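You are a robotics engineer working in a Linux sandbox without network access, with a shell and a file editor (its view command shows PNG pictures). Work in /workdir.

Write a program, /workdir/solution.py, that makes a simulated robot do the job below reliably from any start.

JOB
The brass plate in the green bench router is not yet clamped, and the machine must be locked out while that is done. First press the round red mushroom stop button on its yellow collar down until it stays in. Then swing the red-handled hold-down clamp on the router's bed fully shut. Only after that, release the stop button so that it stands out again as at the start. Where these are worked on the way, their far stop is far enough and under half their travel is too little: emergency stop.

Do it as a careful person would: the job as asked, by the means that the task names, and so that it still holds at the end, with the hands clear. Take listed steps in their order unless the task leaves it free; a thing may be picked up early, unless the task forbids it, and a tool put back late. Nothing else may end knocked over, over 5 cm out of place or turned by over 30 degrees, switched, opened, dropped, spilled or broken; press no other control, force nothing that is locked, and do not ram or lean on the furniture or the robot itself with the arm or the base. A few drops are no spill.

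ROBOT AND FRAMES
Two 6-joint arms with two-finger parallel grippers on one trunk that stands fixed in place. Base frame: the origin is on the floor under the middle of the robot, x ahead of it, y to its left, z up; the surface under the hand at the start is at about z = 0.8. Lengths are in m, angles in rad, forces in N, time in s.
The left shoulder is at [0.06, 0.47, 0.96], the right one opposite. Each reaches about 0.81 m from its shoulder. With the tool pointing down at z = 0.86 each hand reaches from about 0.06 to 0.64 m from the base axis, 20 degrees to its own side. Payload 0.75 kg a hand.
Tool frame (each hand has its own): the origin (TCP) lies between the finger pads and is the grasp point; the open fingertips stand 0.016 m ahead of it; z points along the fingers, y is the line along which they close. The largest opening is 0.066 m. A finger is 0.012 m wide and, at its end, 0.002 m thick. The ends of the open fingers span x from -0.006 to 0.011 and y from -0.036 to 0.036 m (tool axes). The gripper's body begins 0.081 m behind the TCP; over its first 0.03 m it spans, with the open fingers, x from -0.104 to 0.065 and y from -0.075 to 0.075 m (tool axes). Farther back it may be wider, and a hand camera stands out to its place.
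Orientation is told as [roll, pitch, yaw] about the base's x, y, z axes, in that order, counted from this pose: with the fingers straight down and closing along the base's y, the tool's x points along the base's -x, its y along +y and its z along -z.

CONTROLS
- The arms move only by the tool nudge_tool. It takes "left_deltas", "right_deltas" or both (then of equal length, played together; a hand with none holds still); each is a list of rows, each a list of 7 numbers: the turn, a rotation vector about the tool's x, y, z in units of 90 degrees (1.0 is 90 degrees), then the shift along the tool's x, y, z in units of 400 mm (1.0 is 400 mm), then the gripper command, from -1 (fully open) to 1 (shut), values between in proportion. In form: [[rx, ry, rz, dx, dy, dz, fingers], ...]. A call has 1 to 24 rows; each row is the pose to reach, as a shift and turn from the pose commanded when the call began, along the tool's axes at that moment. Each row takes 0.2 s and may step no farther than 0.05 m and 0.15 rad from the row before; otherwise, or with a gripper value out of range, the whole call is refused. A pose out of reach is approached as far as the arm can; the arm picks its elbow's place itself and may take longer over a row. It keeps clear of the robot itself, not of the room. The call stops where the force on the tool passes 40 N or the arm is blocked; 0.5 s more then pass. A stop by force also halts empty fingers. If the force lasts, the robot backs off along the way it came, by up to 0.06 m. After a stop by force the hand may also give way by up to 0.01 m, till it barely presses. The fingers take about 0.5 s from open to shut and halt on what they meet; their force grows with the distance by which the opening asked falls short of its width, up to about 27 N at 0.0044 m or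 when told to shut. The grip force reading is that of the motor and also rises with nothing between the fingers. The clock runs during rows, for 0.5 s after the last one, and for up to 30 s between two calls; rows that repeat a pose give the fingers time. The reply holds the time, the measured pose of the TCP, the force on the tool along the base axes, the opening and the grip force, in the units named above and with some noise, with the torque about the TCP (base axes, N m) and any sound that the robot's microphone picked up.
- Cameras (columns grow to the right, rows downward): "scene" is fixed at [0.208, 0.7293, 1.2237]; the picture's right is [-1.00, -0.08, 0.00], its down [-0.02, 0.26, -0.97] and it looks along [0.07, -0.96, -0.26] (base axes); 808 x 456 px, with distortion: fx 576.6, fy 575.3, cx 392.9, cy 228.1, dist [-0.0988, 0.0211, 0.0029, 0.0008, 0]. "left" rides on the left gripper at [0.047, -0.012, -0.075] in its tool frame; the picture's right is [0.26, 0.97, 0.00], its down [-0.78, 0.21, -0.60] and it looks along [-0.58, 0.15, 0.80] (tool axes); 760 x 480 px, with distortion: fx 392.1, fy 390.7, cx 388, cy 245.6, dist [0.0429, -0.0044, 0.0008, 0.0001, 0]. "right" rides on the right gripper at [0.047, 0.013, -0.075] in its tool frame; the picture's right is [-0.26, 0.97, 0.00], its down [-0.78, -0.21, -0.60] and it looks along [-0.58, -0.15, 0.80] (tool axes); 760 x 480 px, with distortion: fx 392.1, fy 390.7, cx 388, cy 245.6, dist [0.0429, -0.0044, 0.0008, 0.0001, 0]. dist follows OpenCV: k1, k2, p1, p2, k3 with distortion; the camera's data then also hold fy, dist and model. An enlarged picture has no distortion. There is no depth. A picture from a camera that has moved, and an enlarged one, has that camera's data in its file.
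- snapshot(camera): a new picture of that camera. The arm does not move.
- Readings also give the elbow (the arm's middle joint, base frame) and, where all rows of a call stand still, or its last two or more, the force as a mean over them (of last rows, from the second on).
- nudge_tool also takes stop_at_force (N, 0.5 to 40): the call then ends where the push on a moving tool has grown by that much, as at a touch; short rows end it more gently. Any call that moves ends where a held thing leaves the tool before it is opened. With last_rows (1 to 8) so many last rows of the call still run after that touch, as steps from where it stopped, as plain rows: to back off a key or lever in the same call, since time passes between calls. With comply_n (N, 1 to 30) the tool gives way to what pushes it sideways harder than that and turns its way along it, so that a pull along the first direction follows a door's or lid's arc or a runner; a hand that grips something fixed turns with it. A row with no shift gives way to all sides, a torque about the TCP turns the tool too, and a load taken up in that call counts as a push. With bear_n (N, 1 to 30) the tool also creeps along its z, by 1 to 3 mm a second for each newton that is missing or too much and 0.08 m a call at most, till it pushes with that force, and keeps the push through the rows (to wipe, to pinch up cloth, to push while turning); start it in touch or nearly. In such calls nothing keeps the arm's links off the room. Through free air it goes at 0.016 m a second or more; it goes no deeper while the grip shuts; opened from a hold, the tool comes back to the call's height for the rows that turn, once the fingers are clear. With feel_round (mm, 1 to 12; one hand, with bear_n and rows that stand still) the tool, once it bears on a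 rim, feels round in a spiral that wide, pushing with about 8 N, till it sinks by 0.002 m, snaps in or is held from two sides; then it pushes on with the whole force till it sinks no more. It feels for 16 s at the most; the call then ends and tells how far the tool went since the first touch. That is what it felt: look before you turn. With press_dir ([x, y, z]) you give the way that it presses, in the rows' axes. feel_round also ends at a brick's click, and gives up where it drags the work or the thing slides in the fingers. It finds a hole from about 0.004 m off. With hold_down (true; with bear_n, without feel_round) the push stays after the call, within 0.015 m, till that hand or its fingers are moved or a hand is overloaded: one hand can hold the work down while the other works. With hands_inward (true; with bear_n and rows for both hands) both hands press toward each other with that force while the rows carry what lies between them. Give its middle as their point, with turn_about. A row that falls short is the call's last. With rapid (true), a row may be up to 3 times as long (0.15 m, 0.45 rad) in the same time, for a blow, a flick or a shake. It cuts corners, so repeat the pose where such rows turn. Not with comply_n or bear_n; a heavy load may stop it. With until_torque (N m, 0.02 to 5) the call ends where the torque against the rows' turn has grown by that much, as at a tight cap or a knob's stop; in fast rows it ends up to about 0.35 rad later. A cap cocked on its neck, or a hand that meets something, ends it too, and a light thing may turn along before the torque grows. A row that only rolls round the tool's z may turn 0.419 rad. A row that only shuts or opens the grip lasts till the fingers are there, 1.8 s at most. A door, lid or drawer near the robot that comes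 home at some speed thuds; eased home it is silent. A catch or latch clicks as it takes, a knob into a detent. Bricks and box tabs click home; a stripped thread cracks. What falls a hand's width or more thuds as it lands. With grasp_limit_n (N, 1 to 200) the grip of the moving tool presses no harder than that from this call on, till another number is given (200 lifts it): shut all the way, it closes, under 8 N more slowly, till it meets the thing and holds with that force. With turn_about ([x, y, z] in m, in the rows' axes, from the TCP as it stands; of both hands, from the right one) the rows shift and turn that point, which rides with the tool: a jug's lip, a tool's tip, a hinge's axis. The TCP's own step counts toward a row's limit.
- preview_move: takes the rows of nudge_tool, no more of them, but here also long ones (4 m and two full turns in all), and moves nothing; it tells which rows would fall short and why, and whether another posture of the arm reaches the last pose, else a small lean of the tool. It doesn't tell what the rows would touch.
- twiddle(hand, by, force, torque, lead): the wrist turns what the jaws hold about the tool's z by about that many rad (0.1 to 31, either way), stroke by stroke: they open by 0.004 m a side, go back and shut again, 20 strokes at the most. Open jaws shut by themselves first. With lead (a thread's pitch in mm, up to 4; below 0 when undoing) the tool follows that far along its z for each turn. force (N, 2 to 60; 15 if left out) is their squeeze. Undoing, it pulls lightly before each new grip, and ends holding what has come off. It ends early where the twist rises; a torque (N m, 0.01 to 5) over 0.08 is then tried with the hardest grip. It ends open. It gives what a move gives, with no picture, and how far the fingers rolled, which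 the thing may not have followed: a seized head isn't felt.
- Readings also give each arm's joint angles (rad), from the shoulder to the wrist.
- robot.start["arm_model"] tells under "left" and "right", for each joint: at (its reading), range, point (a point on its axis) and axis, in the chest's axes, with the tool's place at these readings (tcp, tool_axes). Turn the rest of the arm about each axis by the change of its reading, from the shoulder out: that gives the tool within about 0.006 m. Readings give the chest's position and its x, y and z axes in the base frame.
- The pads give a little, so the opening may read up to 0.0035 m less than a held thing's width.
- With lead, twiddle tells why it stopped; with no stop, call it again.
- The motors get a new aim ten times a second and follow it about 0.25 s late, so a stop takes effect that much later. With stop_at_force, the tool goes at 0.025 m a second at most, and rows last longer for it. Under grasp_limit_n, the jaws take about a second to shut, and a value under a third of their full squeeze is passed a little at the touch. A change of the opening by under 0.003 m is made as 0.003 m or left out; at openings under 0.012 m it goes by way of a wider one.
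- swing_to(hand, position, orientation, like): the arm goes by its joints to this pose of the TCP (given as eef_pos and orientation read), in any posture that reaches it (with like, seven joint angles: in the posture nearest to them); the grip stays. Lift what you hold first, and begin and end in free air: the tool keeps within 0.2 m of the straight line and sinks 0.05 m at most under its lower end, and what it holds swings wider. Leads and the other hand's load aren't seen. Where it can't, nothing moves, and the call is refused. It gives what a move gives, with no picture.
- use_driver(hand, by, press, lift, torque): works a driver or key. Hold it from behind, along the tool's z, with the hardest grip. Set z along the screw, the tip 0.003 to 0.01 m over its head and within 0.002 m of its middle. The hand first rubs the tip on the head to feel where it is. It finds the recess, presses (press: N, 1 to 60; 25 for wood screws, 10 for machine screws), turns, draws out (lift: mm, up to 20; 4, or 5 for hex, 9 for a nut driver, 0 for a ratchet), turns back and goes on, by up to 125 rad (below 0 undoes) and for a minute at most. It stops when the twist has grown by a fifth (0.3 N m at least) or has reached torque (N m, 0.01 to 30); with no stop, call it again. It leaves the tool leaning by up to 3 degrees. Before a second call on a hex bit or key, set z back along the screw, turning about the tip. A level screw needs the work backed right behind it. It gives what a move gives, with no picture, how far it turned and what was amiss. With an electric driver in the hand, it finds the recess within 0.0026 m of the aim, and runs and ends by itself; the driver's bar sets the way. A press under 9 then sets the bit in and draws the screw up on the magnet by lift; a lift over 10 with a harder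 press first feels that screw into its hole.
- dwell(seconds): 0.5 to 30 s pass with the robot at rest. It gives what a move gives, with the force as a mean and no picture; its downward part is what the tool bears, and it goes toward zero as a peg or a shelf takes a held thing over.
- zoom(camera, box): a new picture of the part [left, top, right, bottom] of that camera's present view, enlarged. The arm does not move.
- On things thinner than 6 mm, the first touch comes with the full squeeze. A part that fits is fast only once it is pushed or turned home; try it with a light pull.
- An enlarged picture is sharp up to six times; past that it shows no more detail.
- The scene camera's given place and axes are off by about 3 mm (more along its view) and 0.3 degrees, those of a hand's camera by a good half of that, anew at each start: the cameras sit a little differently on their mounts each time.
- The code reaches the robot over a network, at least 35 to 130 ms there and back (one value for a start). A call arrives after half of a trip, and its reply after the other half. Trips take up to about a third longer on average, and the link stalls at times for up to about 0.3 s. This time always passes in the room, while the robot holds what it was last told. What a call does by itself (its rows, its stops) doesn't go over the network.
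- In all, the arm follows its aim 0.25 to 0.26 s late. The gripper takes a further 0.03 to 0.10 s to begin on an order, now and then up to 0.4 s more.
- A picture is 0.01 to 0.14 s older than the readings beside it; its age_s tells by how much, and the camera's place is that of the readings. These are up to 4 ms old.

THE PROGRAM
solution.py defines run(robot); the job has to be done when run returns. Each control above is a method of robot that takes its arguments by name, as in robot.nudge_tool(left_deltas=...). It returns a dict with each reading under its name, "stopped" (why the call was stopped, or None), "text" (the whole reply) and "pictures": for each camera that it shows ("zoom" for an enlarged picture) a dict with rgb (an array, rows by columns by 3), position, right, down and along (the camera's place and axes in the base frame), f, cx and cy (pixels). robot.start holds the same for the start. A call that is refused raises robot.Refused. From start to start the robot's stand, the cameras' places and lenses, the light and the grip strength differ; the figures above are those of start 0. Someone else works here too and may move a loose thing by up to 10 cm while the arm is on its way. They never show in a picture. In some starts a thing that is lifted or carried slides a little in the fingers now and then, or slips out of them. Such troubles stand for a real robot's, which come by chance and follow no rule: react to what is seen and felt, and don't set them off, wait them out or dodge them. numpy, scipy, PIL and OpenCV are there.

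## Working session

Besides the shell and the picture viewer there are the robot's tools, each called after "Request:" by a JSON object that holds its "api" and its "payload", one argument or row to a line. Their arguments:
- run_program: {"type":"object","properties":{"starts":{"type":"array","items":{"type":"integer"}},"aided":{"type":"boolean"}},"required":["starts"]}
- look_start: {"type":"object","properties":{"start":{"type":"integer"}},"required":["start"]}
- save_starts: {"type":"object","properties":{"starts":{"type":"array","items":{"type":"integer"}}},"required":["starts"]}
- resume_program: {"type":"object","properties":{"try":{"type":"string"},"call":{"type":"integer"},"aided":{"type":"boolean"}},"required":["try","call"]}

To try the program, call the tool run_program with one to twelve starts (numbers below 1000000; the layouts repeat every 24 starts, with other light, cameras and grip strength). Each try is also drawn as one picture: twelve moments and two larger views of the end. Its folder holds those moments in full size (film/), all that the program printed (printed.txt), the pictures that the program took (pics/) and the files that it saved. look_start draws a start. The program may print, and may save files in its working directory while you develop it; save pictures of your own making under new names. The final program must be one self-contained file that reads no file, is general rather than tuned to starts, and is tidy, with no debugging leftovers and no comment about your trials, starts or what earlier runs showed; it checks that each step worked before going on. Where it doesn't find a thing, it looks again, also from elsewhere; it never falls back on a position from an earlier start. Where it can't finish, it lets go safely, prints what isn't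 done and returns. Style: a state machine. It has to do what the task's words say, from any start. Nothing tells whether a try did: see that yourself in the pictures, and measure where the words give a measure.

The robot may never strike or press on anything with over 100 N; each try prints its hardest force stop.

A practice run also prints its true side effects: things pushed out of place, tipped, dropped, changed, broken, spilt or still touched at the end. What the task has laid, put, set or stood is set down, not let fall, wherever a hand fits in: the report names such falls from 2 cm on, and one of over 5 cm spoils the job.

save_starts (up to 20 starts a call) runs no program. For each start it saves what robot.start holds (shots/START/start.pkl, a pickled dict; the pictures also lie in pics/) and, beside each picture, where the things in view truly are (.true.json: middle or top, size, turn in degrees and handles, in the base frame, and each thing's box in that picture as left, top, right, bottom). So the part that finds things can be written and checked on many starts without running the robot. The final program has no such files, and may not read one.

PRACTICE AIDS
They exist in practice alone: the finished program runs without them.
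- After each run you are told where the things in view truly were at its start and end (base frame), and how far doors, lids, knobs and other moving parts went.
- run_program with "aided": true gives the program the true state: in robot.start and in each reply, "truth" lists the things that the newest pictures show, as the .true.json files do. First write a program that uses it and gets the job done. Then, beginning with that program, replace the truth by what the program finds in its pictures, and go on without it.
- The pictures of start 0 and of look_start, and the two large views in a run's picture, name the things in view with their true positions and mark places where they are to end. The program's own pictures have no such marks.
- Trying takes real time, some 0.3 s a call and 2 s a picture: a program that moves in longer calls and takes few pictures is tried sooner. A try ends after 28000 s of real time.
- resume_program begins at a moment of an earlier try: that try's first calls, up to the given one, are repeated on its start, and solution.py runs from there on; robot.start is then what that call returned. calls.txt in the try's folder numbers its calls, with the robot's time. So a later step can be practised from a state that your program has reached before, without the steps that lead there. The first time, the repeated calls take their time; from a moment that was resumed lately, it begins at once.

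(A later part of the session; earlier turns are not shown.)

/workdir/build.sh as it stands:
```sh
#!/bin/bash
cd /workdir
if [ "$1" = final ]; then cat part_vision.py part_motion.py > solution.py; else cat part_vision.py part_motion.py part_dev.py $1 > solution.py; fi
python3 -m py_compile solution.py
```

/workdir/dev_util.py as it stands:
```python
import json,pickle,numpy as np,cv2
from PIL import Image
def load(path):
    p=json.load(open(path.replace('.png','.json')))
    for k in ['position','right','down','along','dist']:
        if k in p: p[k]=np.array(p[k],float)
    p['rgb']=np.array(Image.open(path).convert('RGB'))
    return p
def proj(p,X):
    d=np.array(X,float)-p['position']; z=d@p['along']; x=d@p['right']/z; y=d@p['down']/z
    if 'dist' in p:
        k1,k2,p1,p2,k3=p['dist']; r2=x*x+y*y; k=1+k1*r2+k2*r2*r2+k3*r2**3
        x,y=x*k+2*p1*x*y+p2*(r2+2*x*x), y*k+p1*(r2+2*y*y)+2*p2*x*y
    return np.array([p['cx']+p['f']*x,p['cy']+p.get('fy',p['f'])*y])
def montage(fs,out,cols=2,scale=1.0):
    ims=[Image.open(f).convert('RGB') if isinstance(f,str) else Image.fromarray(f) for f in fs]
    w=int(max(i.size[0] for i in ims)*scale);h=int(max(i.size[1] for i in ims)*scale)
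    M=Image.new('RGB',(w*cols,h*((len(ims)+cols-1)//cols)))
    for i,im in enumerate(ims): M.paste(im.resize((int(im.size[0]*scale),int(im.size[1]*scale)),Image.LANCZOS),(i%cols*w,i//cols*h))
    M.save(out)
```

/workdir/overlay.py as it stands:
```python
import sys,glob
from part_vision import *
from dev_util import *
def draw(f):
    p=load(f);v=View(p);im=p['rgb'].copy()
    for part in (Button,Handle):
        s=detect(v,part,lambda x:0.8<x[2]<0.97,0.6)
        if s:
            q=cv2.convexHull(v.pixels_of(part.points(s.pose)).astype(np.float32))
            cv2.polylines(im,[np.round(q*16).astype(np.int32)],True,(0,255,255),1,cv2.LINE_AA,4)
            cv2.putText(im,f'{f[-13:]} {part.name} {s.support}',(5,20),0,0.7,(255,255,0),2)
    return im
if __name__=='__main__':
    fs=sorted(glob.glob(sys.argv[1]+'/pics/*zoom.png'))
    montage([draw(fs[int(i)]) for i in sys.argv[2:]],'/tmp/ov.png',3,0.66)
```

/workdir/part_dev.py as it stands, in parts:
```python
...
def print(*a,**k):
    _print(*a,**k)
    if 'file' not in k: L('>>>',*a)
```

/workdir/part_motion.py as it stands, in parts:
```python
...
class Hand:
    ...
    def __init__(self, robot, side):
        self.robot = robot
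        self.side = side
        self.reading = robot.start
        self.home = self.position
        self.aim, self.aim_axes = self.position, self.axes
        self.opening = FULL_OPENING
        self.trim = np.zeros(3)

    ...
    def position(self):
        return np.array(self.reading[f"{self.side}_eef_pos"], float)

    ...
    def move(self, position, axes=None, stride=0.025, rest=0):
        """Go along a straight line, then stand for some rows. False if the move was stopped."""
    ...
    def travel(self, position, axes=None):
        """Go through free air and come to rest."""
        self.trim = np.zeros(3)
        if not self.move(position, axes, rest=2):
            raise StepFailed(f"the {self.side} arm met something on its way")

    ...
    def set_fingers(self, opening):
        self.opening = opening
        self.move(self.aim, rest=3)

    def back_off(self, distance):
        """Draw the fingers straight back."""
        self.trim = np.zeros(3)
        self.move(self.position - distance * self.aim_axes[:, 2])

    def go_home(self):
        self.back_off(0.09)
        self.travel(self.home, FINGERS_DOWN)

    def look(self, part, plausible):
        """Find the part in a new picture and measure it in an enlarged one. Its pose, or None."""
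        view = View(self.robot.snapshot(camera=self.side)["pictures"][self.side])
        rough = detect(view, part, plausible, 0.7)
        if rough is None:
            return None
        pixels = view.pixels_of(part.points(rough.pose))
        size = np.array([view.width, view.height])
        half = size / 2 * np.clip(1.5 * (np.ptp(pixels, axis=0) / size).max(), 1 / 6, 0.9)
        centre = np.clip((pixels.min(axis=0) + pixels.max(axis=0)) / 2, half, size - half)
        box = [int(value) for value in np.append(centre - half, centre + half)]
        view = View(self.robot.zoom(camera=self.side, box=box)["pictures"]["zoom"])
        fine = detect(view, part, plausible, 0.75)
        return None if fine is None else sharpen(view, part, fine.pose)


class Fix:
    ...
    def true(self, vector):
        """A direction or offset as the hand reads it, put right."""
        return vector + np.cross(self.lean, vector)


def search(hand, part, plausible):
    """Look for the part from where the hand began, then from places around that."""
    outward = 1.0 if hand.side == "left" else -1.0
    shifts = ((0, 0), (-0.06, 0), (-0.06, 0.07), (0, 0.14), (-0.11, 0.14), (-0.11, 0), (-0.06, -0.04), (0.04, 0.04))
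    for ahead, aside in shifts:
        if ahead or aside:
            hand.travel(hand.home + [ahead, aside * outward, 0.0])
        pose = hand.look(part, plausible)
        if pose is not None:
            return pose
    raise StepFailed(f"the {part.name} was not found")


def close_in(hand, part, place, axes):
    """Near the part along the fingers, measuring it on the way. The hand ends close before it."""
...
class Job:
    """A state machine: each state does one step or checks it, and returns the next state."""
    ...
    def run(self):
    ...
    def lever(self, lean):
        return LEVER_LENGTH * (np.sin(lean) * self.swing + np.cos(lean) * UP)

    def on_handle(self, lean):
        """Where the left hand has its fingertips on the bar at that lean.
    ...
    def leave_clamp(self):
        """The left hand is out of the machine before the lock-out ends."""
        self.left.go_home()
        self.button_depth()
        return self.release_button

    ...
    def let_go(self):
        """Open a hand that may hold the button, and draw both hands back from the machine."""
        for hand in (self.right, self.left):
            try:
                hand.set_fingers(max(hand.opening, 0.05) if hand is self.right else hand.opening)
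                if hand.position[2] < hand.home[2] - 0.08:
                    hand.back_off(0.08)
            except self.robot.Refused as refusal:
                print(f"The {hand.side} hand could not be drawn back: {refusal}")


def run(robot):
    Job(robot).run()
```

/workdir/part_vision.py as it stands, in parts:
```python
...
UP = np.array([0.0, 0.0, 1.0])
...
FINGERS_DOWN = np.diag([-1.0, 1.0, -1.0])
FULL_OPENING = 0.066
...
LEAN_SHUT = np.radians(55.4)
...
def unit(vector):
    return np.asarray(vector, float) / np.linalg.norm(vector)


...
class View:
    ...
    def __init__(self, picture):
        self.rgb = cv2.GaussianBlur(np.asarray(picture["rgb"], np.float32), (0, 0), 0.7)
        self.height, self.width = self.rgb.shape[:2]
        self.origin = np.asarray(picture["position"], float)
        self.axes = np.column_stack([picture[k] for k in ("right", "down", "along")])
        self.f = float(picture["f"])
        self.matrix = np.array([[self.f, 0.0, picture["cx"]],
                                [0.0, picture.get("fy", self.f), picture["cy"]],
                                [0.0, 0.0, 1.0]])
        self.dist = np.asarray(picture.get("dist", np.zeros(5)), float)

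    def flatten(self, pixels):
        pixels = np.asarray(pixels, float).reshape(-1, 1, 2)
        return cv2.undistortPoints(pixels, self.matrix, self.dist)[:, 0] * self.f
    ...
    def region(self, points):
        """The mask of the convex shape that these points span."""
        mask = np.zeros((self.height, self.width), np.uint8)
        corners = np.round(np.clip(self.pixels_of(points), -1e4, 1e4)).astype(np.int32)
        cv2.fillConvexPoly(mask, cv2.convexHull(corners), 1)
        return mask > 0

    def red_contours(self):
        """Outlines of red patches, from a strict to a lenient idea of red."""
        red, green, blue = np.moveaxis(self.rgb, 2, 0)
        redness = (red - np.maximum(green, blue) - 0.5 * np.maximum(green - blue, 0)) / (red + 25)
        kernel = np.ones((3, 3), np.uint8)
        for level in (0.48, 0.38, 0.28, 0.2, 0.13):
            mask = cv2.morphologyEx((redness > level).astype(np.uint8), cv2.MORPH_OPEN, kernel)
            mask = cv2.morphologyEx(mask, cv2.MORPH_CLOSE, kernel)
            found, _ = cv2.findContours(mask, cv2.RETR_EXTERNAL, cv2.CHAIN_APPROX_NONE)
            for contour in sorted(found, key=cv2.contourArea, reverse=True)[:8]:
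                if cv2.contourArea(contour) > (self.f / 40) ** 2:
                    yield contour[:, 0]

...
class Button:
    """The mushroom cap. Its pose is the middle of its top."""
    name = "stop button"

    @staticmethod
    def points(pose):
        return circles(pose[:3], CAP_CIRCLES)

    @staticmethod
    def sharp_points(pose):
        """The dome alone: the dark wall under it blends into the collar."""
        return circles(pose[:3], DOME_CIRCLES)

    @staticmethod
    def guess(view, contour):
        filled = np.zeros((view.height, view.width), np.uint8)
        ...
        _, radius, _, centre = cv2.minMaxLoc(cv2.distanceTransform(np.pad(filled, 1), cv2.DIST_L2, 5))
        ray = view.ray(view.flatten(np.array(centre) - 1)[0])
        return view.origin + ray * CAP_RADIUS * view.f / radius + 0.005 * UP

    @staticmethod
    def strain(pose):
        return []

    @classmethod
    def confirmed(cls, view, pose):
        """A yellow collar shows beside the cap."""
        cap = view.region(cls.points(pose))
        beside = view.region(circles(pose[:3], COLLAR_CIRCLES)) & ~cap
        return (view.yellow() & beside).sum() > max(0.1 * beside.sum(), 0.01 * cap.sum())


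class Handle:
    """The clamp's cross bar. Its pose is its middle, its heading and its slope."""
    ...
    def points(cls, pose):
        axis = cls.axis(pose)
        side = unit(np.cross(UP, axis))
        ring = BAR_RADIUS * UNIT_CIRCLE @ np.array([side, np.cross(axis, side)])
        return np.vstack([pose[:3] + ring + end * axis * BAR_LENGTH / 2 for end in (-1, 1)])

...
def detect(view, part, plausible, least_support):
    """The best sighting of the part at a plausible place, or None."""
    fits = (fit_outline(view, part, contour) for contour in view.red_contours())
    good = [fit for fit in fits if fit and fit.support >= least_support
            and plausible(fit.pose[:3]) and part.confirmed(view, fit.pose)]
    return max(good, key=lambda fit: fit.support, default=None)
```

View /tmp/ov.png

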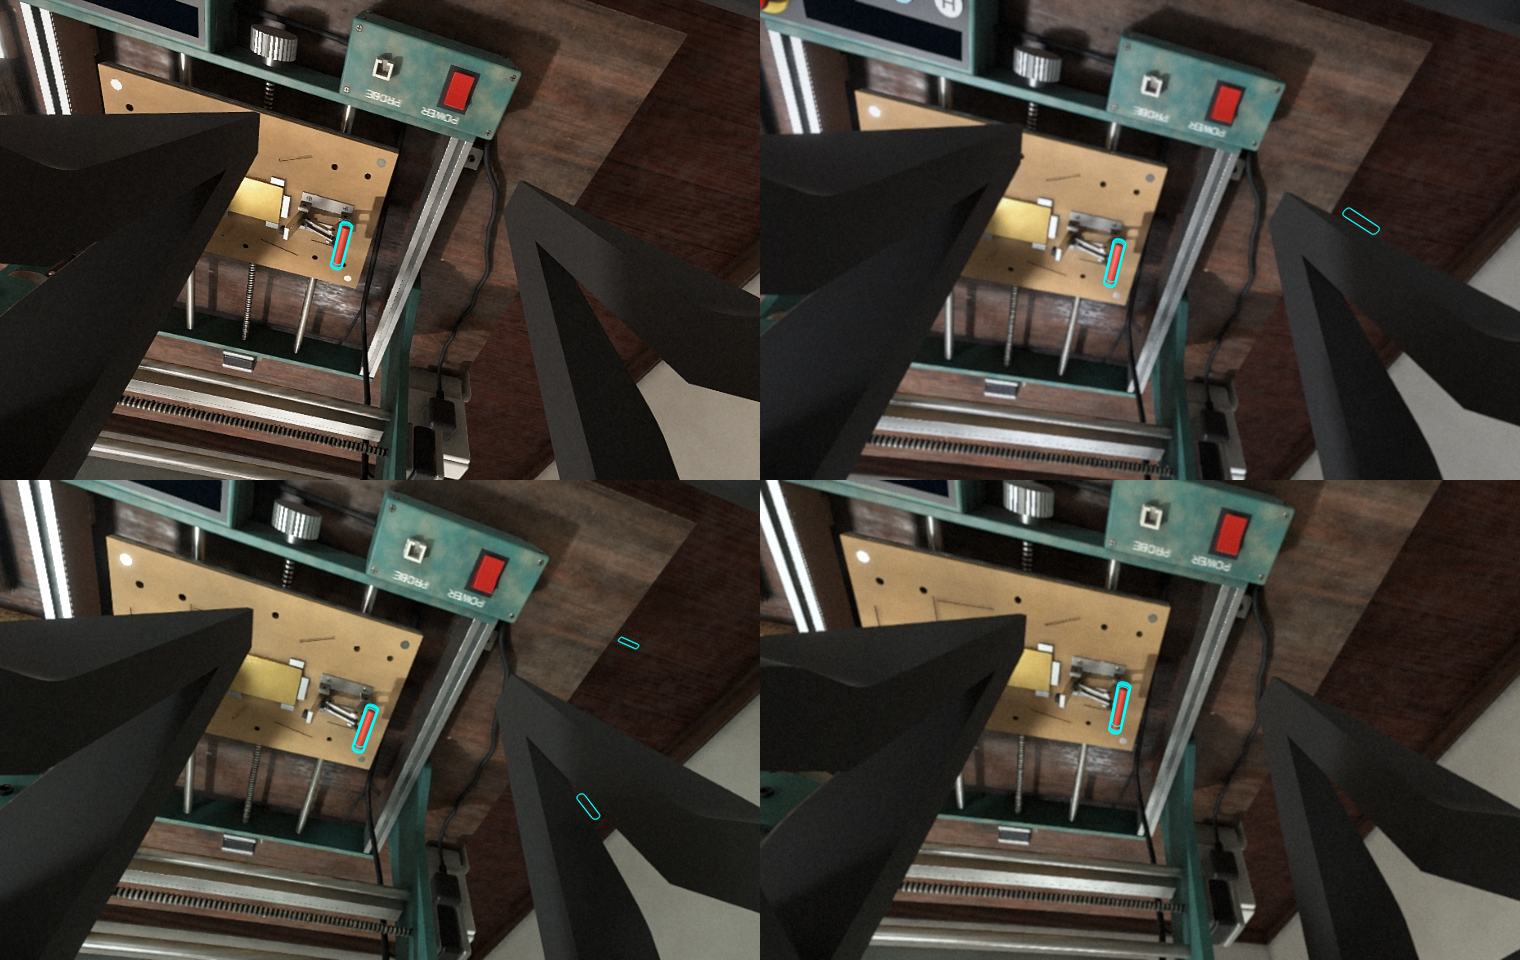

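```bash
cd /workdir && grep -H "travel" runs/01[01]*/log.txt | sed -E 's/runs.01._//; s/.log.txt//' | awk '{match($0,/\|F\|=[0-9]+/); f=substr($0,RSTART+4,RLENGTH-4); if (f+0>=22) print f, $0}' | sort -rn | cut -c1-130 | head -24; grep -E "push_over|l steer" runs/011_start13/log.txt | tail -12 | cut -c1-120
```

```text
30 start10:l travel/_m t=73.6 p=[ 286.9   49.9 1103.5] lag=[-0.4 -3.  -4.4] F=[-11.2  22.9 -15.2] |F|=30 w=0.066  []
29 start13:l travel/_m t=71.2 p=[ 283.2   65.4 1102.6] lag=[ 0.5 -3.  -3.3] F=[-11.5  22.6 -13.8] |F|=29 w=0.0659  []
27 start6:r travel/_m t=100.5 p=[ 278.3  -83.4 1101.1] lag=[ 0.6  2.8 -1.7] F=[ -9.9 -19.9 -14.9] |F|=27 w=0.0659  []
26 start16:l travel/_m t=73.1 p=[ 279.7   82.5 1103.6] lag=[-0.4 -3.9 -4.4] F=[ -9.9  19.7 -14. ] |F|=26 w=0.0661  []
25 start1:l travel/_m t=66.8 p=[ 277.4   87.4 1123.4] lag=[-0.  -2.4 -3.2] F=[ -9.5  18.9 -13.4] |F|=25 w=0.0659  []
25 start15:r travel/_m t=105.7 p=[ 276.2  -88.5 1103. ] lag=[ 0.8  2.7 -2.9] F=[ -9.8 -18.8 -13.2] |F|=25 w=0.066  []
24 start9:r travel/_m t=106.8 p=[ 280.4  -80.7 1104.2] lag=[-0.8  3.5 -4.6] F=[ -9.9 -18.1 -12.6] |F|=24 w=0.0659  []
23 start9:l travel/_m t=71.5 p=[ 268.2  112.8 1101.8] lag=[ 0.5 -3.2 -2.2] F=[ -7.9  17.2 -12.6] |F|=23 w=0.0655  []
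23 start5:r travel/_m t=112.1 p=[ 262.9 -123.  1130.3] lag=[ 1.1  3.  -2.5] F=[ -8.6 -15.8 -13.8] |F|=23 w=0.0659  []
23 start17:r travel/_m t=105.5 p=[ 268.  -112.6 1102.4] lag=[ 1.   2.6 -2.6] F=[ -8.7 -17.4 -11.6] |F|=23 w=0.066  []
23 start14:l travel/_m t=72.7 p=[ 273.1  102.7 1103.2] lag=[-0.9 -2.5 -3. ] F=[ -9.1  17.5 -12. ] |F|=23 w=0.0659  []
23 start12:l travel/_m t=78.6 p=[ 265.4  118.8 1103.9] lag=[ 0.5 -2.8 -3.6] F=[ -9.3  16.5 -12.4] |F|=23 w=0.066  []
22 start8:r travel/_m t=100.8 p=[ 265.8 -115.  1125.2] lag=[ 1.5  1.8 -1.9] F=[ -8.3 -15.8 -12.9] |F|=22 w=0.0659  []
22 start7:l travel/_m t=66.2 p=[ 278.3   89.1 1104.3] lag=[-0.6 -3.2 -4. ] F=[ -9.   16.9 -11.6] |F|=22 w=0.0659  []
22 start6:l travel/_m t=68.2 p=[ 263.5  124.3 1103.5] lag=[-0.6 -2.5 -2.8] F=[ -8.5  15.9 -12. ] |F|=22 w=0.0659  []
22 start3:r travel/_m t=108.0 p=[ 273.4  -96.6 1103.7] lag=[ 1.1  1.8 -3.4] F=[ -8.4 -16.7 -11.6] |F|=22 w=0.0659  []
22 start2:r travel/_m t=104.9 p=[ 267.5 -115.4 1102.6] lag=[ 0.1  2.8 -2.3] F=[ -8.8 -16.5 -11.6] |F|=22 w=0.0659  []
l push_over_ce/_m t=48.3 p=[424.6  36.7 921.6] lag=[ 1.5 -1.7 -5.4] F=[-12.3  12.5   1.7] |F|=18 w=0.0  []
l push_over_ce/_m t=49.1 p=[425.   36.  920.4] lag=[ 1.3 -1.9 -5. ] F=[-13.6  13.9   3.1] |F|=20 w=0.0  []
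l push_over_ce/_m t=49.9 p=[425.4  35.6 920.4] lag=[ 1.  -2.5 -6. ] F=[-12.3  15.1   4. ] |F|=20 w=0.0  []
l push_over_ce/_m t=50.7 p=[425.7  35.2 920.2] lag=[ 0.9 -3.  -6.7] F=[-14.3  17.3   4.2] |F|=23 w=0.0  []
l push_over_ce/_m t=51.5 p=[426.1  34.9 920.2] lag=[ 0.6 -3.5 -7.7] F=[-14.8  17.5   5.2] |F|=24 w=0.0  []
l push_over_ce/_m t=52.3 p=[426.6  34.4 920.3] lag=[ 0.3 -3.8 -8.9] F=[-14.8  19.3   7.6] |F|=25 w=0.0  []
l push_over_ce/_m t=53.1 p=[426.8  34.2 920.3] lag=[ 0.2 -4.4 -9.9] F=[-13.9  19.6   7.6] |F|=25 w=0.0  []
l push_over_ce/_m t=53.9 p=[427.   34.  920.3] lag=[  0.2  -4.9 -11. ] F=[-15.1  18.1   9. ] |F|=25 w=0.0  []
l push_over_ce/_m t=54.7 p=[427.8  32.9 919.8] lag=[ -0.5  -4.6 -11.6] F=[-16.8  22.3  10.9] |F|=30 w=0.0  []
l push_over_ce/_m t=55.5 p=[428.1  32.6 919.7] lag=[ -0.7  -5.  -12.6] F=[-15.3  20.8   9.6] |F|=28 w=0.0  []
l push_over_ce/_m t=56.3 p=[428.5  30.3 916.5] lag=[ -1.   -3.4 -10.5] F=[-14.2  18.4   7.3] |F|=24 w=0.0  []
l push_over_ce/_m t=57.0 p=[428.7  30.1 916.5] lag=[ -1.   -4.  -11.6] F=[-16.9  21.2   9.5] |F|=29 w=0.0  []
```

```bash
cd /workdir && python3 - <<'E'
s=open('part_vision.py').read()
s=s.replace('''        self.dist = np.asarray(picture.get("dist", np.zeros(5)), float)
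''','''        self.dist = np.asarray(picture.get("dist", np.zeros(5)), float)
        red, green, blue = np.moveaxis(self.rgb, 2, 0)
        self.redness = (red - np.maximum(green, blue) - 0.5 * np.maximum(green - blue, 0)) / (red + 25)
''')
s=s.replace('''        red, green, blue = np.moveaxis(self.rgb, 2, 0)
        redness = (red - np.maximum(green, blue) - 0.5 * np.maximum(green - blue, 0)) / (red + 25)
        kernel''','''        kernel''')
s=s.replace("(redness > level)","(self.redness > level)")
s=s.replace('''    @staticmethod
    def confirmed(view, pose):
        return abs(pose[4]) < np.radians(15)
''','''    @classmethod
    def confirmed(cls, view, pose):
        """It lies level, and much of it is bright red, unlike the grain of wood."""
        redness = view.redness[view.region(cls.points(pose))]
        return abs(pose[4]) < np.radians(15) and (redness > 0.3).sum() > 0.3 * redness.size
''')
open('part_vision.py','w').write(s)
s=open('part_motion.py').read()
s=s.replace('''        self.side = side
''','''        self.side = side
        self.outward = np.array([0.0, 1.0 if side == "left" else -1.0, 0.0])
''')
s=s.replace('''        """Go through free air and come to rest."""
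        self.trim = np.zeros(3)
        if not self.move(position, axes, rest=2):
''','''        """Go through free air and come to rest. Friction can feign a touch, so try once more, slowly."""
        self.trim = np.zeros(3)
        if not (self.move(position, axes, rest=2) or self.move(position, axes, stride=0.006, rest=2)):
''')
s=s.replace('''    def go_home(self):
        self.back_off(0.09)
        self.travel(self.home, FINGERS_DOWN)
''','''    def park(self):
        """Leave the machine, for a place beside the hand's first one where the arm is less stretched."""
        self.back_off(0.09)
        self.travel(self.home + 0.1 * self.outward, FINGERS_DOWN)
''')
s=s.replace("go_home()","park()")
s=s.replace('''    outward = 1.0 if hand.side == "left" else -1.0
    shifts = ((0, 0), (-0.06, 0), (-0.06, 0.07), (0, 0.14), (-0.11, 0.14), (-0.11, 0), (-0.06, -0.04), (0.04, 0.04))
    for ahead, aside in shifts:
        if ahead or aside:
            hand.travel(hand.home + [ahead, aside * outward, 0.0])
''','''    for ahead, aside in ((0, 0), (-0.06, 0.02), (-0.06, 0.07), (0, 0.14),
                         (-0.11, 0.14), (-0.11, 0), (-0.06, -0.04), (0.04, 0.04)):
        if ahead or aside:
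            hand.travel(hand.home + [ahead, 0.0, 0.0] + aside * hand.outward)
''')
i=s.index('        """Open a hand that may hold');j=s.index('\n\ndef run(robot)')
s=s[:i]+'''        """Open the hand that may hold the button, and draw both hands back from the machine."""
        try:
            self.right.set_fingers(FULL_OPENING)
            for hand in (self.right, self.left):
                if hand.position[2] < hand.home[2] - 0.08:
                    hand.back_off(0.08)
        except self.robot.Refused as refusal:
            print(f"The hands could not be drawn back: {refusal}")
'''+s[j:]
s=s.replace("rough = detect(view, part, plausible, 0.7)","rough = detect(view, part, plausible, 0.6)")
open('part_motion.py','w').write(s)
E
cat > fault1.py <<'E'

# fault injection: each step's first try falls short
_n={'press':0,'push':0,'pull':0}
_ob=Job.over_button
_pb=Job.press_button
def _press(self):
    _n['press']+=1
    if _n['press']==1:
        keep=self.button.place.copy(); self.button.place=keep+[0,0,0.03]
        r=_pb(self); self.button.place=keep; return r
    return _pb(self)
Job.press_button=_press
_po=Job.push_over_centre
def _push(self,lean):
    _n['push']+=1
    if _n['push']==1:
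        for l in np.radians([38,41,44,47]): self.left.move(self.on_handle(l)+self.left.trim)
        return
    _po(self,lean)
Job.push_over_centre=_push
_pl=Job.pull_button
def _pull(self):
    _n['pull']+=1
    if _n['pull']==1:
        self.right.move(self.right.aim+0.007*UP); return
    _pl(self)
Job.pull_button=_pull
E
./build.sh fault1.py
```

```text
(no output)
```

Request:
{"api": "run_program", "payload": {
  "starts": [10,5]
}}

```text
start 10: the program ran to its end; ended at 187 s after 201 calls; force stops 0; side effects: none; picture: runs/012_start10/film.png
truly, at the start (base frame, m): emergency stop middle [0.289, -0.221, 0.873], slid to 0.0 (shut 0.0, open 0.006); router hold-down middle [0.42, 0.042, 0.9], turned to 63.0 degrees (shut 0.0, open 63.0); router motor lead middle [0.502, -0.199, 1.079]; router head middle [0.491, -0.16, 1.005], slid to 0.0 (shut 0.0, open 0.038); router head handwheel middle [0.528, -0.16, 1.086], turned to 0.0 degrees (shut 0.0, open 360.0); router chuck middle [0.48, -0.16, 0.949], turned to 0.0 degrees (shut 0.0, open 360.0); router power switch middle [0.279, 0.1, 0.86], turned to -0.0 degrees (shut 0.0, open 24.0); hold-down pad middle [0.42, -0.008, 0.903], slid to -0.0 (shut 0.0, open 0.002); router collet nut middle [0.48, -0.16, 0.932], turned 90.0 degrees; hold-down link middle [0.42, 0.021, 0.888], turned to -99.8 degrees (shut 0.0, open -100.0); hold-down arm middle [0.42, 0.0, 0.887], turned to 80.3 degrees (shut 0.0, open 81.0); router start key middle [0.265, -0.196, 0.857], slid to -0.0 (shut 0.0, open 0.002); router engraving point middle [0.48, -0.16, 0.919], turned 90.0 degrees; router carriage middle [0.546, -0.16, 1.013], slid to 0.11 (shut -0.12, open 0.12); router spindle key middle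 [0.265, -0.166, 0.857], slid to -0.0 (shut 0.0, open 0.002); router carriage handwheel middle [0.555, -0.154, 1.0], turned to 9900.0 degrees (shut 0.0, open 360.0)
truly, at the end (base frame, m): emergency stop middle [0.289, -0.221, 0.873], slid to 0.0 (shut 0.0, open 0.006); router hold-down middle [0.42, 0.018, 0.888], turned to -0.0 degrees (shut 0.0, open 63.0); router motor lead middle [0.502, -0.199, 1.079]; router power switch middle [0.279, 0.1, 0.86], turned to -0.0 degrees (shut 0.0, open 24.0); router head middle [0.491, -0.16, 1.005], slid to 0.0 (shut 0.0, open 0.038); end mill middle [0.365, -0.529, 0.873], turned -96.0 degrees; end mill middle [0.365, -0.534, 0.873], turned 84.0 degrees; blue burr case lid middle [0.284, -0.55, 0.885], turned to -0.0 degrees (shut 0.0, open 175.0); router head handwheel middle [0.528, -0.16, 1.086], turned to 0.0 degrees (shut 0.0, open 360.0); collared gold burr middle [0.31, -0.548, 0.877], turned 176.0 degrees; 1.0 mm blue burr middle [0.317, -0.548, 0.877], turned 176.0 degrees; 1.2 mm blue burr middle [0.302, -0.547, 0.877], turned 176.0 degrees; end mill middle [0.364, -0.539, 0.873], turned -96.0 degrees; 1.4 mm blue burr middle [0.295, -0.547, 0.877], turned 176.0 degrees; 1.5 mm blue burr middle [0.288, -0.546, 0.877], turned 176.0 degrees; 1.6 mm blue burr middle [0.28, -0.546, 0.877], turned 176.0 degrees
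truly, parts that move: emergency stop slides from 0 (shut) to 6 (open) mm: 0 at the start, 0 to 6 on the way, 0 at the end; router hold-down turns from 0 (shut) to 63 (open) degrees: 63 at the start, -0 to 63 on the way, -0 at the end; router head slides from 0 (shut) to 38 (open) mm: 0 at the start, 0 to 0 on the way, 0 at the end; router head handwheel turns from 0 (shut) to 360 (open) degrees: 0 at the start, 0 to 0 on the way, 0 at the end; router chuck turns from 0 (shut) to 360 (open) degrees: 0 at the start, 0 to 0 on the way, 0 at the end; router power switch turns from 0 (shut) to 24 (open) degrees: -0 at the start, -0 to -0 on the way, -0 at the end; hold-down pad slides from 0 (shut) to 2 (open) mm: -0 at the start, -0 to -0 on the way, 0 at the end; hold-down link turns from 0 (shut) to -100 (open) degrees: -99.8 at the start, -99.8 to 0 on the way, 0 at the end
The stop button is -0.2 mm in.
The stop button is 5.7 mm in.
The clamp's handle is 13.3 degrees short of shut.
The clamp's handle is 1.1 degrees short of shut.
The stop button is 5.9 mm in.
The stop button is -0.2 mm in.
Done: the clamp was shut under lock-out, and the stop button is released.

start 5: the program ran to its end; ended at 194 s after 200 calls; force stops 0; side effects: none; picture: runs/012_start5/film.png
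truly, at the start (base frame, m): emergency stop middle [0.289, -0.171, 0.873], slid to 0.0 (shut 0.0, open 0.006); router hold-down middle [0.42, 0.092, 0.9], turned to 63.0 degrees (shut 0.0, open 63.0); router power switch middle [0.279, 0.15, 0.86], turned to -0.0 degrees (shut 0.0, open 24.0); router motor lead middle [0.502, -0.15, 1.079]; hold-down pad middle [0.42, 0.042, 0.903], slid to -0.0 (shut 0.0, open 0.002); router head middle [0.491, -0.11, 1.005], slid to 0.0 (shut 0.0, open 0.038); hold-down link middle [0.42, 0.071, 0.888], turned to -99.8 degrees (shut 0.0, open -100.0); hold-down arm middle [0.42, 0.05, 0.887], turned to 80.3 degrees (shut 0.0, open 81.0); router spindle key middle [0.265, -0.116, 0.857], slid to -0.0 (shut 0.0, open 0.002); router head handwheel middle [0.528, -0.11, 1.086], turned to 0.0 degrees (shut 0.0, open 360.0); router probe key middle [0.265, -0.086, 0.857], slid to -0.0 (shut 0.0, open 0.002); router start key middle [0.265, -0.146, 0.857], slid to -0.0 (shut 0.0, open 0.002); router home key middle [0.265, -0.056, 0.857], slid to -0.0 (shut 0.0, open 0.002); router chuck middle [0.48, -0.11, 0.949], turned to 0.0 degrees (shut 0.0, open 360.0); router collet nut middle [0.48, -0.11, 0.932], turned 90.0 degrees; brass blank middle [0.42, 0.0, 0.866], turned -90.0 degrees
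truly, at the end (base frame, m): emergency stop middle [0.289, -0.171, 0.873], slid to -0.0 (shut 0.0, open 0.006); router hold-down middle [0.42, 0.068, 0.888], turned to -0.0 degrees (shut 0.0, open 63.0); router power switch middle [0.279, 0.15, 0.86], turned to -0.0 degrees (shut 0.0, open 24.0); router motor lead middle [0.502, -0.15, 1.079]; router start key middle [0.265, -0.146, 0.857], slid to -0.0 (shut 0.0, open 0.002); router head middle [0.491, -0.11, 1.005], slid to 0.0 (shut 0.0, open 0.038); router spindle key middle [0.265, -0.116, 0.857], slid to -0.0 (shut 0.0, open 0.002); router head handwheel middle [0.528, -0.11, 1.086], turned to 0.0 degrees (shut 0.0, open 360.0); router probe key middle [0.265, -0.086, 0.857], slid to -0.0 (shut 0.0, open 0.002); router chuck middle [0.48, -0.11, 0.949], turned to 0.0 degrees (shut 0.0, open 360.0); router collet nut middle [0.48, -0.11, 0.932], turned 90.0 degrees; router home key middle [0.265, -0.056, 0.857], slid to -0.0 (shut 0.0, open 0.002); hold-down link middle [0.42, 0.057, 0.879], turned to 0.0 degrees (shut 0.0, open -100.0); router engraving point middle [0.48, -0.11, 0.919], turned 90.0 degrees; router carriage middle [0.546, -0.11, 1.013], slid to 0.11 (shut -0.12, open 0.12); hold-down arm middle [0.42, 0.039, 0.874], turned to 0.0 degrees (shut 0.0, open 81.0)
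truly, parts that move: emergency stop slides from 0 (shut) to 6 (open) mm: 0 at the start, 0 to 6 on the way, -0 at the end; router hold-down turns from 0 (shut) to 63 (open) degrees: 63 at the start, -0 to 63 on the way, -0 at the end; router power switch turns from 0 (shut) to 24 (open) degrees: -0 at the start, -0 to -0 on the way, -0 at the end; hold-down pad slides from 0 (shut) to 2 (open) mm: -0 at the start, -0 to 0.7 on the way, 0.7 at the end; router head slides from 0 (shut) to 38 (open) mm: 0 at the start, 0 to 0 on the way, 0 at the end; hold-down link turns from 0 (shut) to -100 (open) degrees: -99.8 at the start, -99.8 to 0 on the way, 0 at the end; hold-down arm turns from 0 (shut) to 81 (open) degrees: 80.3 at the start, -0.1 to 80.3 on the way, 0 at the end; router spindle key slides from 0 (shut) to 2 (open) mm: -0 at the start, -0 to -0 on the way, -0 at the end
The stop button is 0.1 mm in.
The stop button is 5.9 mm in.
The clamp's handle is 10.8 degrees short of shut.
The clamp's handle is -1.1 degrees short of shut.
The stop button is 5.9 mm in.
The stop button is -0.1 mm in.
Done: the clamp was shut under lock-out, and the stop button is released.
```

```bash
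cd /workdir && cat > /tmp/o5.py <<'E'
import sys;sys.path.insert(0,'/workdir')
from overlay import *
fs=[]
for d in ('runs/012_start10','runs/010_start10'):
    Z=[f for f in sorted(glob.glob(d+'/pics/*zoom.png')) if load(f)['position'][1]>0 and load(f)['along'][1]<-0.3]
    fs+=[Z[-3],Z[-1]]
montage(fs,'/tmp/ov.png',2,0.9)
E
python3 /tmp/o5.py; grep -E "push_over|_push|l steer|l back" runs/012_start10/log.txt | tail -34 | cut -c1-110; python3 - <<'E'
import json,glob
for s in range(24):
    T={t['name']:t for c in ['scene','left','right'] for t in json.load(open(f'/workdir/shots/{s}/pics/000_{c}.true.json'))['things']}
    b=T.get('brass blank'); print(s,b and (b['centre'],b.get('size'),b.get('top_z')),end='; ')
E
```

```text
l steer/_m t=78.4 p=[409.3  48.1 915.4] lag=[ 0.8 -4.4 -3.8] F=[-11.7  12.9   2. ] |F|=18 w=0.0  []
l steer/_m t=79.2 p=[408.9  43.6 915.6] lag=[ 0.5 -3.9 -4.3] F=[-11.   13.9   1.7] |F|=18 w=0.0  []
l steer/_m t=80.0 p=[409.   39.9 915.2] lag=[-0.2 -3.5 -4.8] F=[-11.9  13.4   1.2] |F|=18 w=0.0  []
l steer/_m t=80.8 p=[407.6  36.7 914.4] lag=[ 0.3 -3.  -5.7] F=[-12.1  13.4   0.8] |F|=18 w=0.0  []
l steer/_m t=81.6 p=[406.6  34.  911.8] lag=[ 1.2 -2.9 -5.7] F=[-8.6  9.5  3.1] |F|=13 w=0.0  []
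l _push/_m t=82.3 p=[406.5  32.6 909.2] lag=[ 1.8 -2.3 -4.2] F=[-11.9  13.6   2. ] |F|=18 w=0.0  []
l _push/_m t=83.3 p=[406.7  31.8 908.4] lag=[ 1.5 -2.7 -4.4] F=[-11.8  14.    2.4] |F|=18 w=0.0  []
l _push/_m t=84.1 p=[406.8  30.7 908. ] lag=[ 1.3 -2.8 -5.1] F=[-12.3  13.    2.8] |F|=18 w=0.0  []
l _push/_m t=84.9 p=[406.7  29.1 907.4] lag=[ 1.3 -2.3 -5.6] F=[-11.9  14.1   2.3] |F|=19 w=0.0  []
l back_off/_m t=86.2 p=[400.   59.4 935.2] lag=[ 0.3  1.7 10.1] F=[ 13.4 -13.1  -3.8] |F|=19 w=0.0  []
l steer/_m t=97.9 p=[407.9  50.3 925.2] lag=[ 1.9 -1.1 -3.9] F=[-13.9  12.1   0.5] |F|=18 w=0.0  []
l steer/_m t=98.9 p=[410.3  46.7 916.9] lag=[ 1.7 -3.3 -4. ] F=[-12.8  12.    0.9] |F|=18 w=0.0  []
l steer/_m t=99.6 p=[410.5  41.9 915.7] lag=[ 1.6 -2.8 -4.1] F=[-13.6  12.2   1.6] |F|=18 w=0.0  []
l steer/_m t=100.5 p=[410.2  39.1 914.4] lag=[ 1.8 -2.9 -3.9] F=[-12.4  12.8   0.1] |F|=18 w=0.0  []
l steer/_m t=101.2 p=[410.   36.3 913.2] lag=[ 1.9 -2.8 -4. ] F=[-12.4  12.9   1.8] |F|=18 w=0.0  []
l steer/_m t=102.1 p=[410.3  34.2 911.8] lag=[ 1.5 -3.1 -4.2] F=[-12.7  13.3   1.8] |F|=18 w=0.0  []
l push_over_ce/_m t=102.9 p=[410.   32.6 910.6] lag=[ 1.6 -2.7 -3.9] F=[-11.8  11.7   1.3] |F|=17 w=0.0  []
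l push_over_ce/_m t=103.7 p=[409.4  31.6 910.9] lag=[ 2.1 -2.7 -5.1] F=[-9.9 10.5  1.5] |F|=15 w=0.0  []
l push_over_ce/_m t=104.5 p=[409.6  31.1 908.5] lag=[ 1.8 -3.2 -3.5] F=[-12.6  13.3   1. ] |F|=18 w=0.0  []
l push_over_ce/_m t=105.3 p=[410.2  30.5 907.6] lag=[ 1.1 -3.5 -3.6] F=[-11.4  13.7  -0.3] |F|=18 w=0.0  []
l push_over_ce/_m t=106.0 p=[409.8  29.2 906.9] lag=[ 1.5 -3.1 -3.8] F=[-12.3  13.2   1.9] |F|=18 w=0.0  []
l push_over_ce/_m t=106.8 p=[410.2  28.8 906.9] lag=[ 1.  -3.6 -4.8] F=[-11.9  14.4   2.8] |F|=19 w=0.0  []
l push_over_ce/_m t=107.7 p=[410.5  28.4 906.9] lag=[ 0.6 -4.  -5.8] F=[-13.4  16.6   3.3] |F|=22 w=0.0  []
l push_over_ce/_m t=108.4 p=[411.5  27.7 907.1] lag=[-0.4 -4.1 -7.1] F=[-14.1  19.1   3.2] |F|=24 w=0.0  []
l push_over_ce/_m t=109.2 p=[411.7  27.3 907. ] lag=[-0.7 -4.4 -8.1] F=[-14.3  19.1   7.2] |F|=25 w=0.0  []
l push_over_ce/_m t=110.0 p=[411.9  26.9 906.9] lag=[-1.  -4.8 -9.1] F=[-14.4  19.8   8.7] |F|=26 w=0.0  []
l push_over_ce/_m t=110.8 p=[412.1  26.6 906.9] lag=[ -1.2  -5.2 -10.2] F=[-14.6  20.8   8.5] |F|=27 w=0.0  []
l push_over_ce/_m t=111.6 p=[412.2  26.4 906.8] lag=[ -1.4  -5.8 -11.2] F=[-15.4  21.8   9.8] |F|=28 w=0.0  []
l push_over_ce/_m t=112.3 p=[412.3  25.6 906. ] lag=[ -1.5  -5.7 -11.5] F=[-17.6  24.2   9.5] |F|=31 w=0.0  []
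l push_over_ce/_m t=113.1 p=[411.5  23.5 903.3] lag=[-0.8 -4.4 -9.9] F=[-13.6  18.3   6.3] |F|=24 w=0.0  []
l push_over_ce/_m t=113.9 p=[411.7  23.4 903.4] lag=[ -1.1  -5.  -11. ] F=[-12.   17.    7.2] |F|=22 w=0.0  []
l push_over_ce/_m t=114.7 p=[411.8  23.2 903.3] lag=[ -1.2  -5.6 -12. ] F=[-18.5  22.6   8.4] |F|=30 w=0.0  []
l back_off/_m t=115.9 p=[406.1  51.5 929.3] lag=[-0.7  3.7 11.9] F=[ 13.1 -14.   -4.6] |F|=20 w=0.0  []
l back_off/_m t=126.4 p=[394.3 105.2 983.8] lag=[-1.   1.6  7.7] F=[ 13.  -10.9  -0.9] |F|=17 w=0.0656  []
0 None; 1 None; 2 None; 3 None; 4 None; 5 ([0.42, 0.0, 0.866], [0.06, 0.04, 0.004], None); 6 None; 7 None; 8 None; 9 None; 10 None; 11 None; 12 ([0.42, 0.05, 0.866], [0.06, 0.04, 0.004], None); 13 None; 14 None; 15 None; 16 None; 17 None; 18 None; 19 None; 20 None; 21 None; 22 None; 23 None; 
```

View /tmp/ov.png

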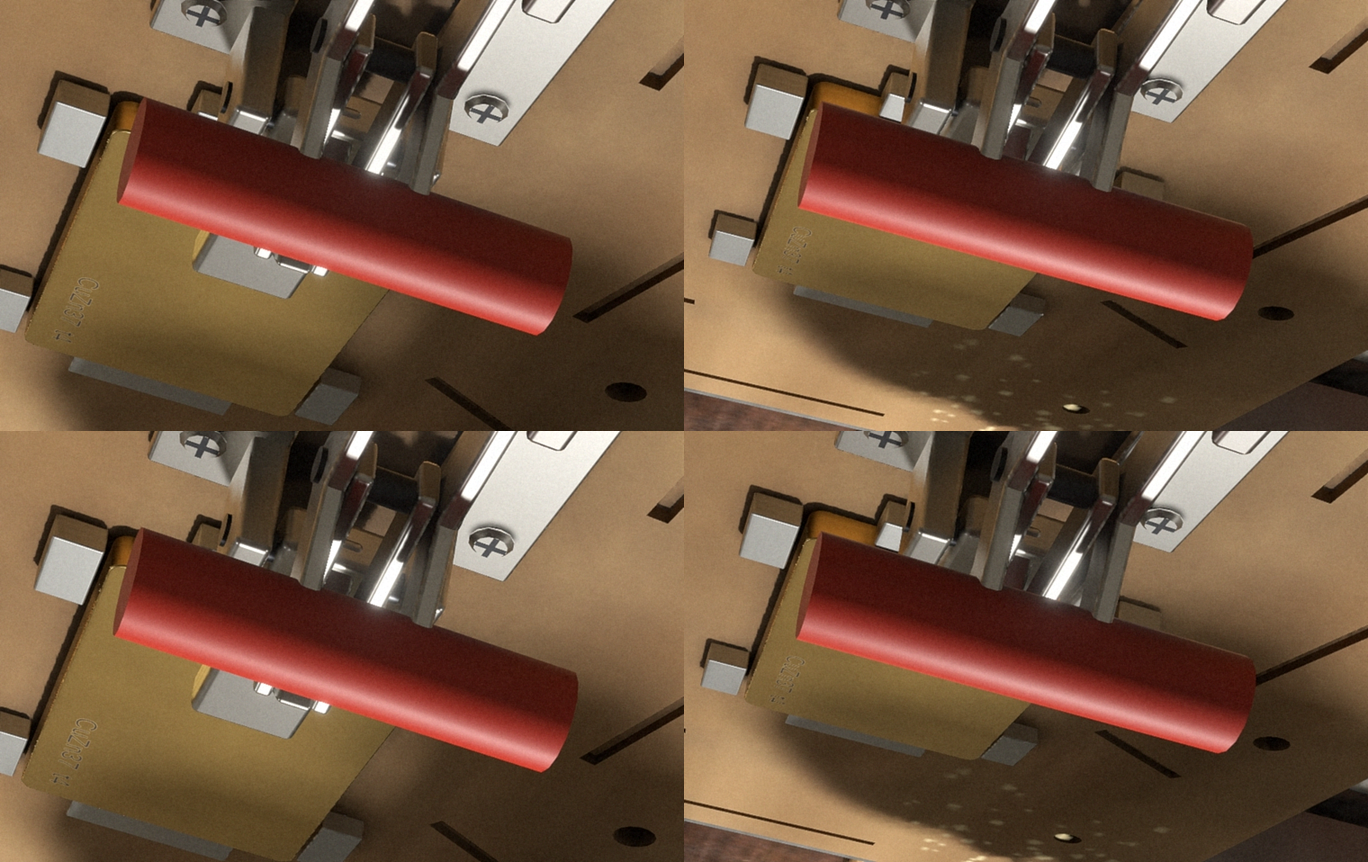

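View /workdir/runs/012_start10/film.png

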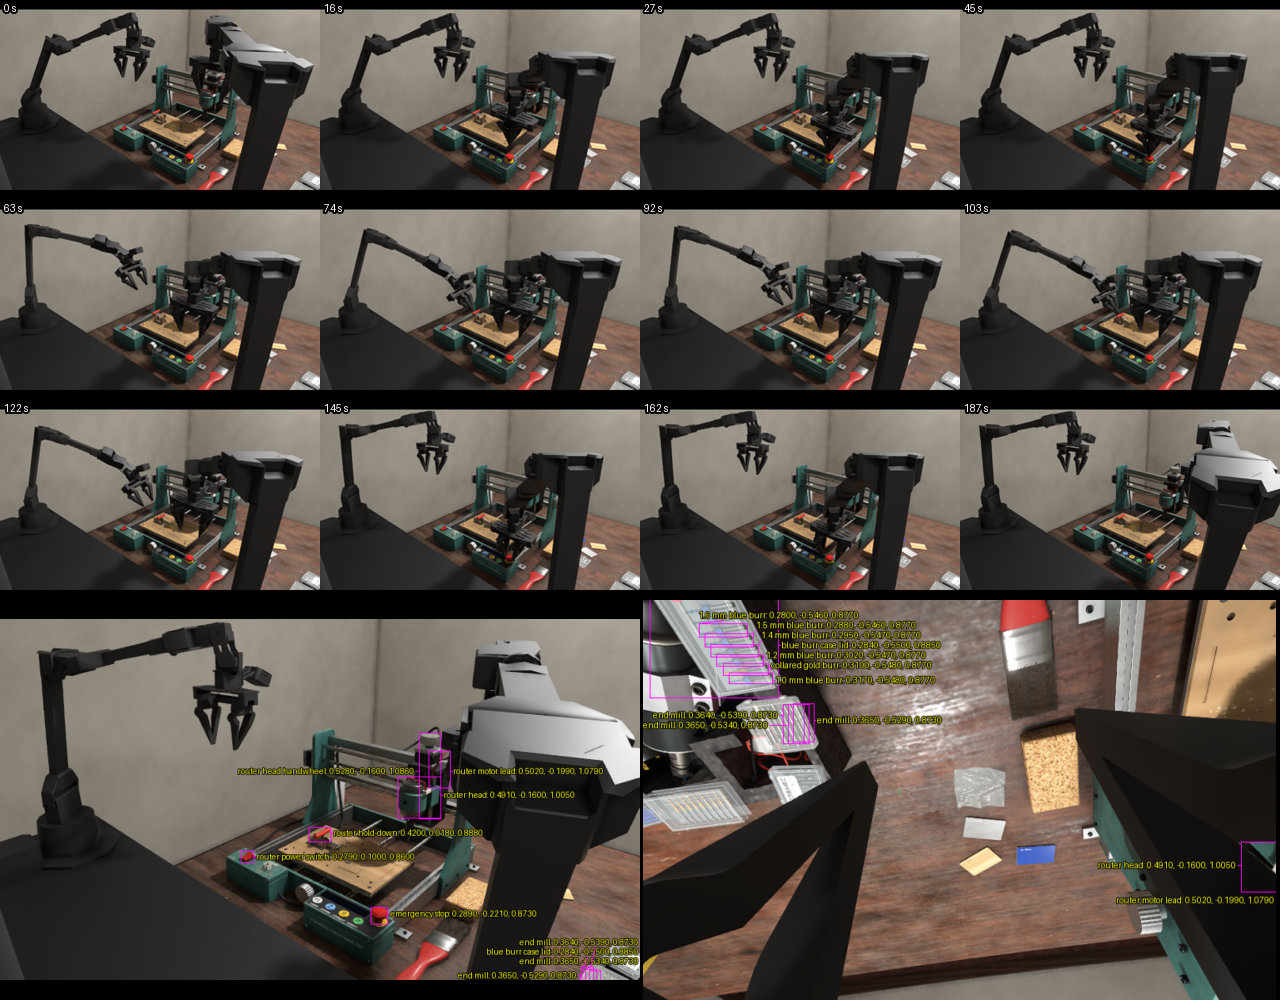

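```bash
cd /workdir && cat > fault2.py <<'E'

# fault injection by layout: a force stop in a first push that does not count / handle never seen
_po=Job.push_over_centre
_n={'push':0}
def _push(self,lean):
    _po(self,lean)
    _n['push']+=1
    if _n['push']==1:
        way=unit(self.lever(LEAN_SHUT+np.pi/2))
        for _ in range(20):
            if not self.left.move(self.left.aim+0.0015*way): break
        self.force_retry=True
Job.push_over_centre=_push
_cc=Job.check_clamp
def _check(self):
    if getattr(self,'force_retry',False):
        self.force_retry=False
        self.handle = close_in(self.left, Handle, self.pivot + self.lever(LEAN_SHUT), self.push_axes)
        return self.shut_clamp
    return _cc(self)
Job.check_clamp=_check
_fh=Job.find_handle
def _find(self):
    if self.button.place[1]>-0.15: Handle.confirmed=classmethod(lambda c,v,p:False)
    return _fh(self)
Job.find_handle=_find
E
./build.sh fault2.py
```

```text
(no output)
```

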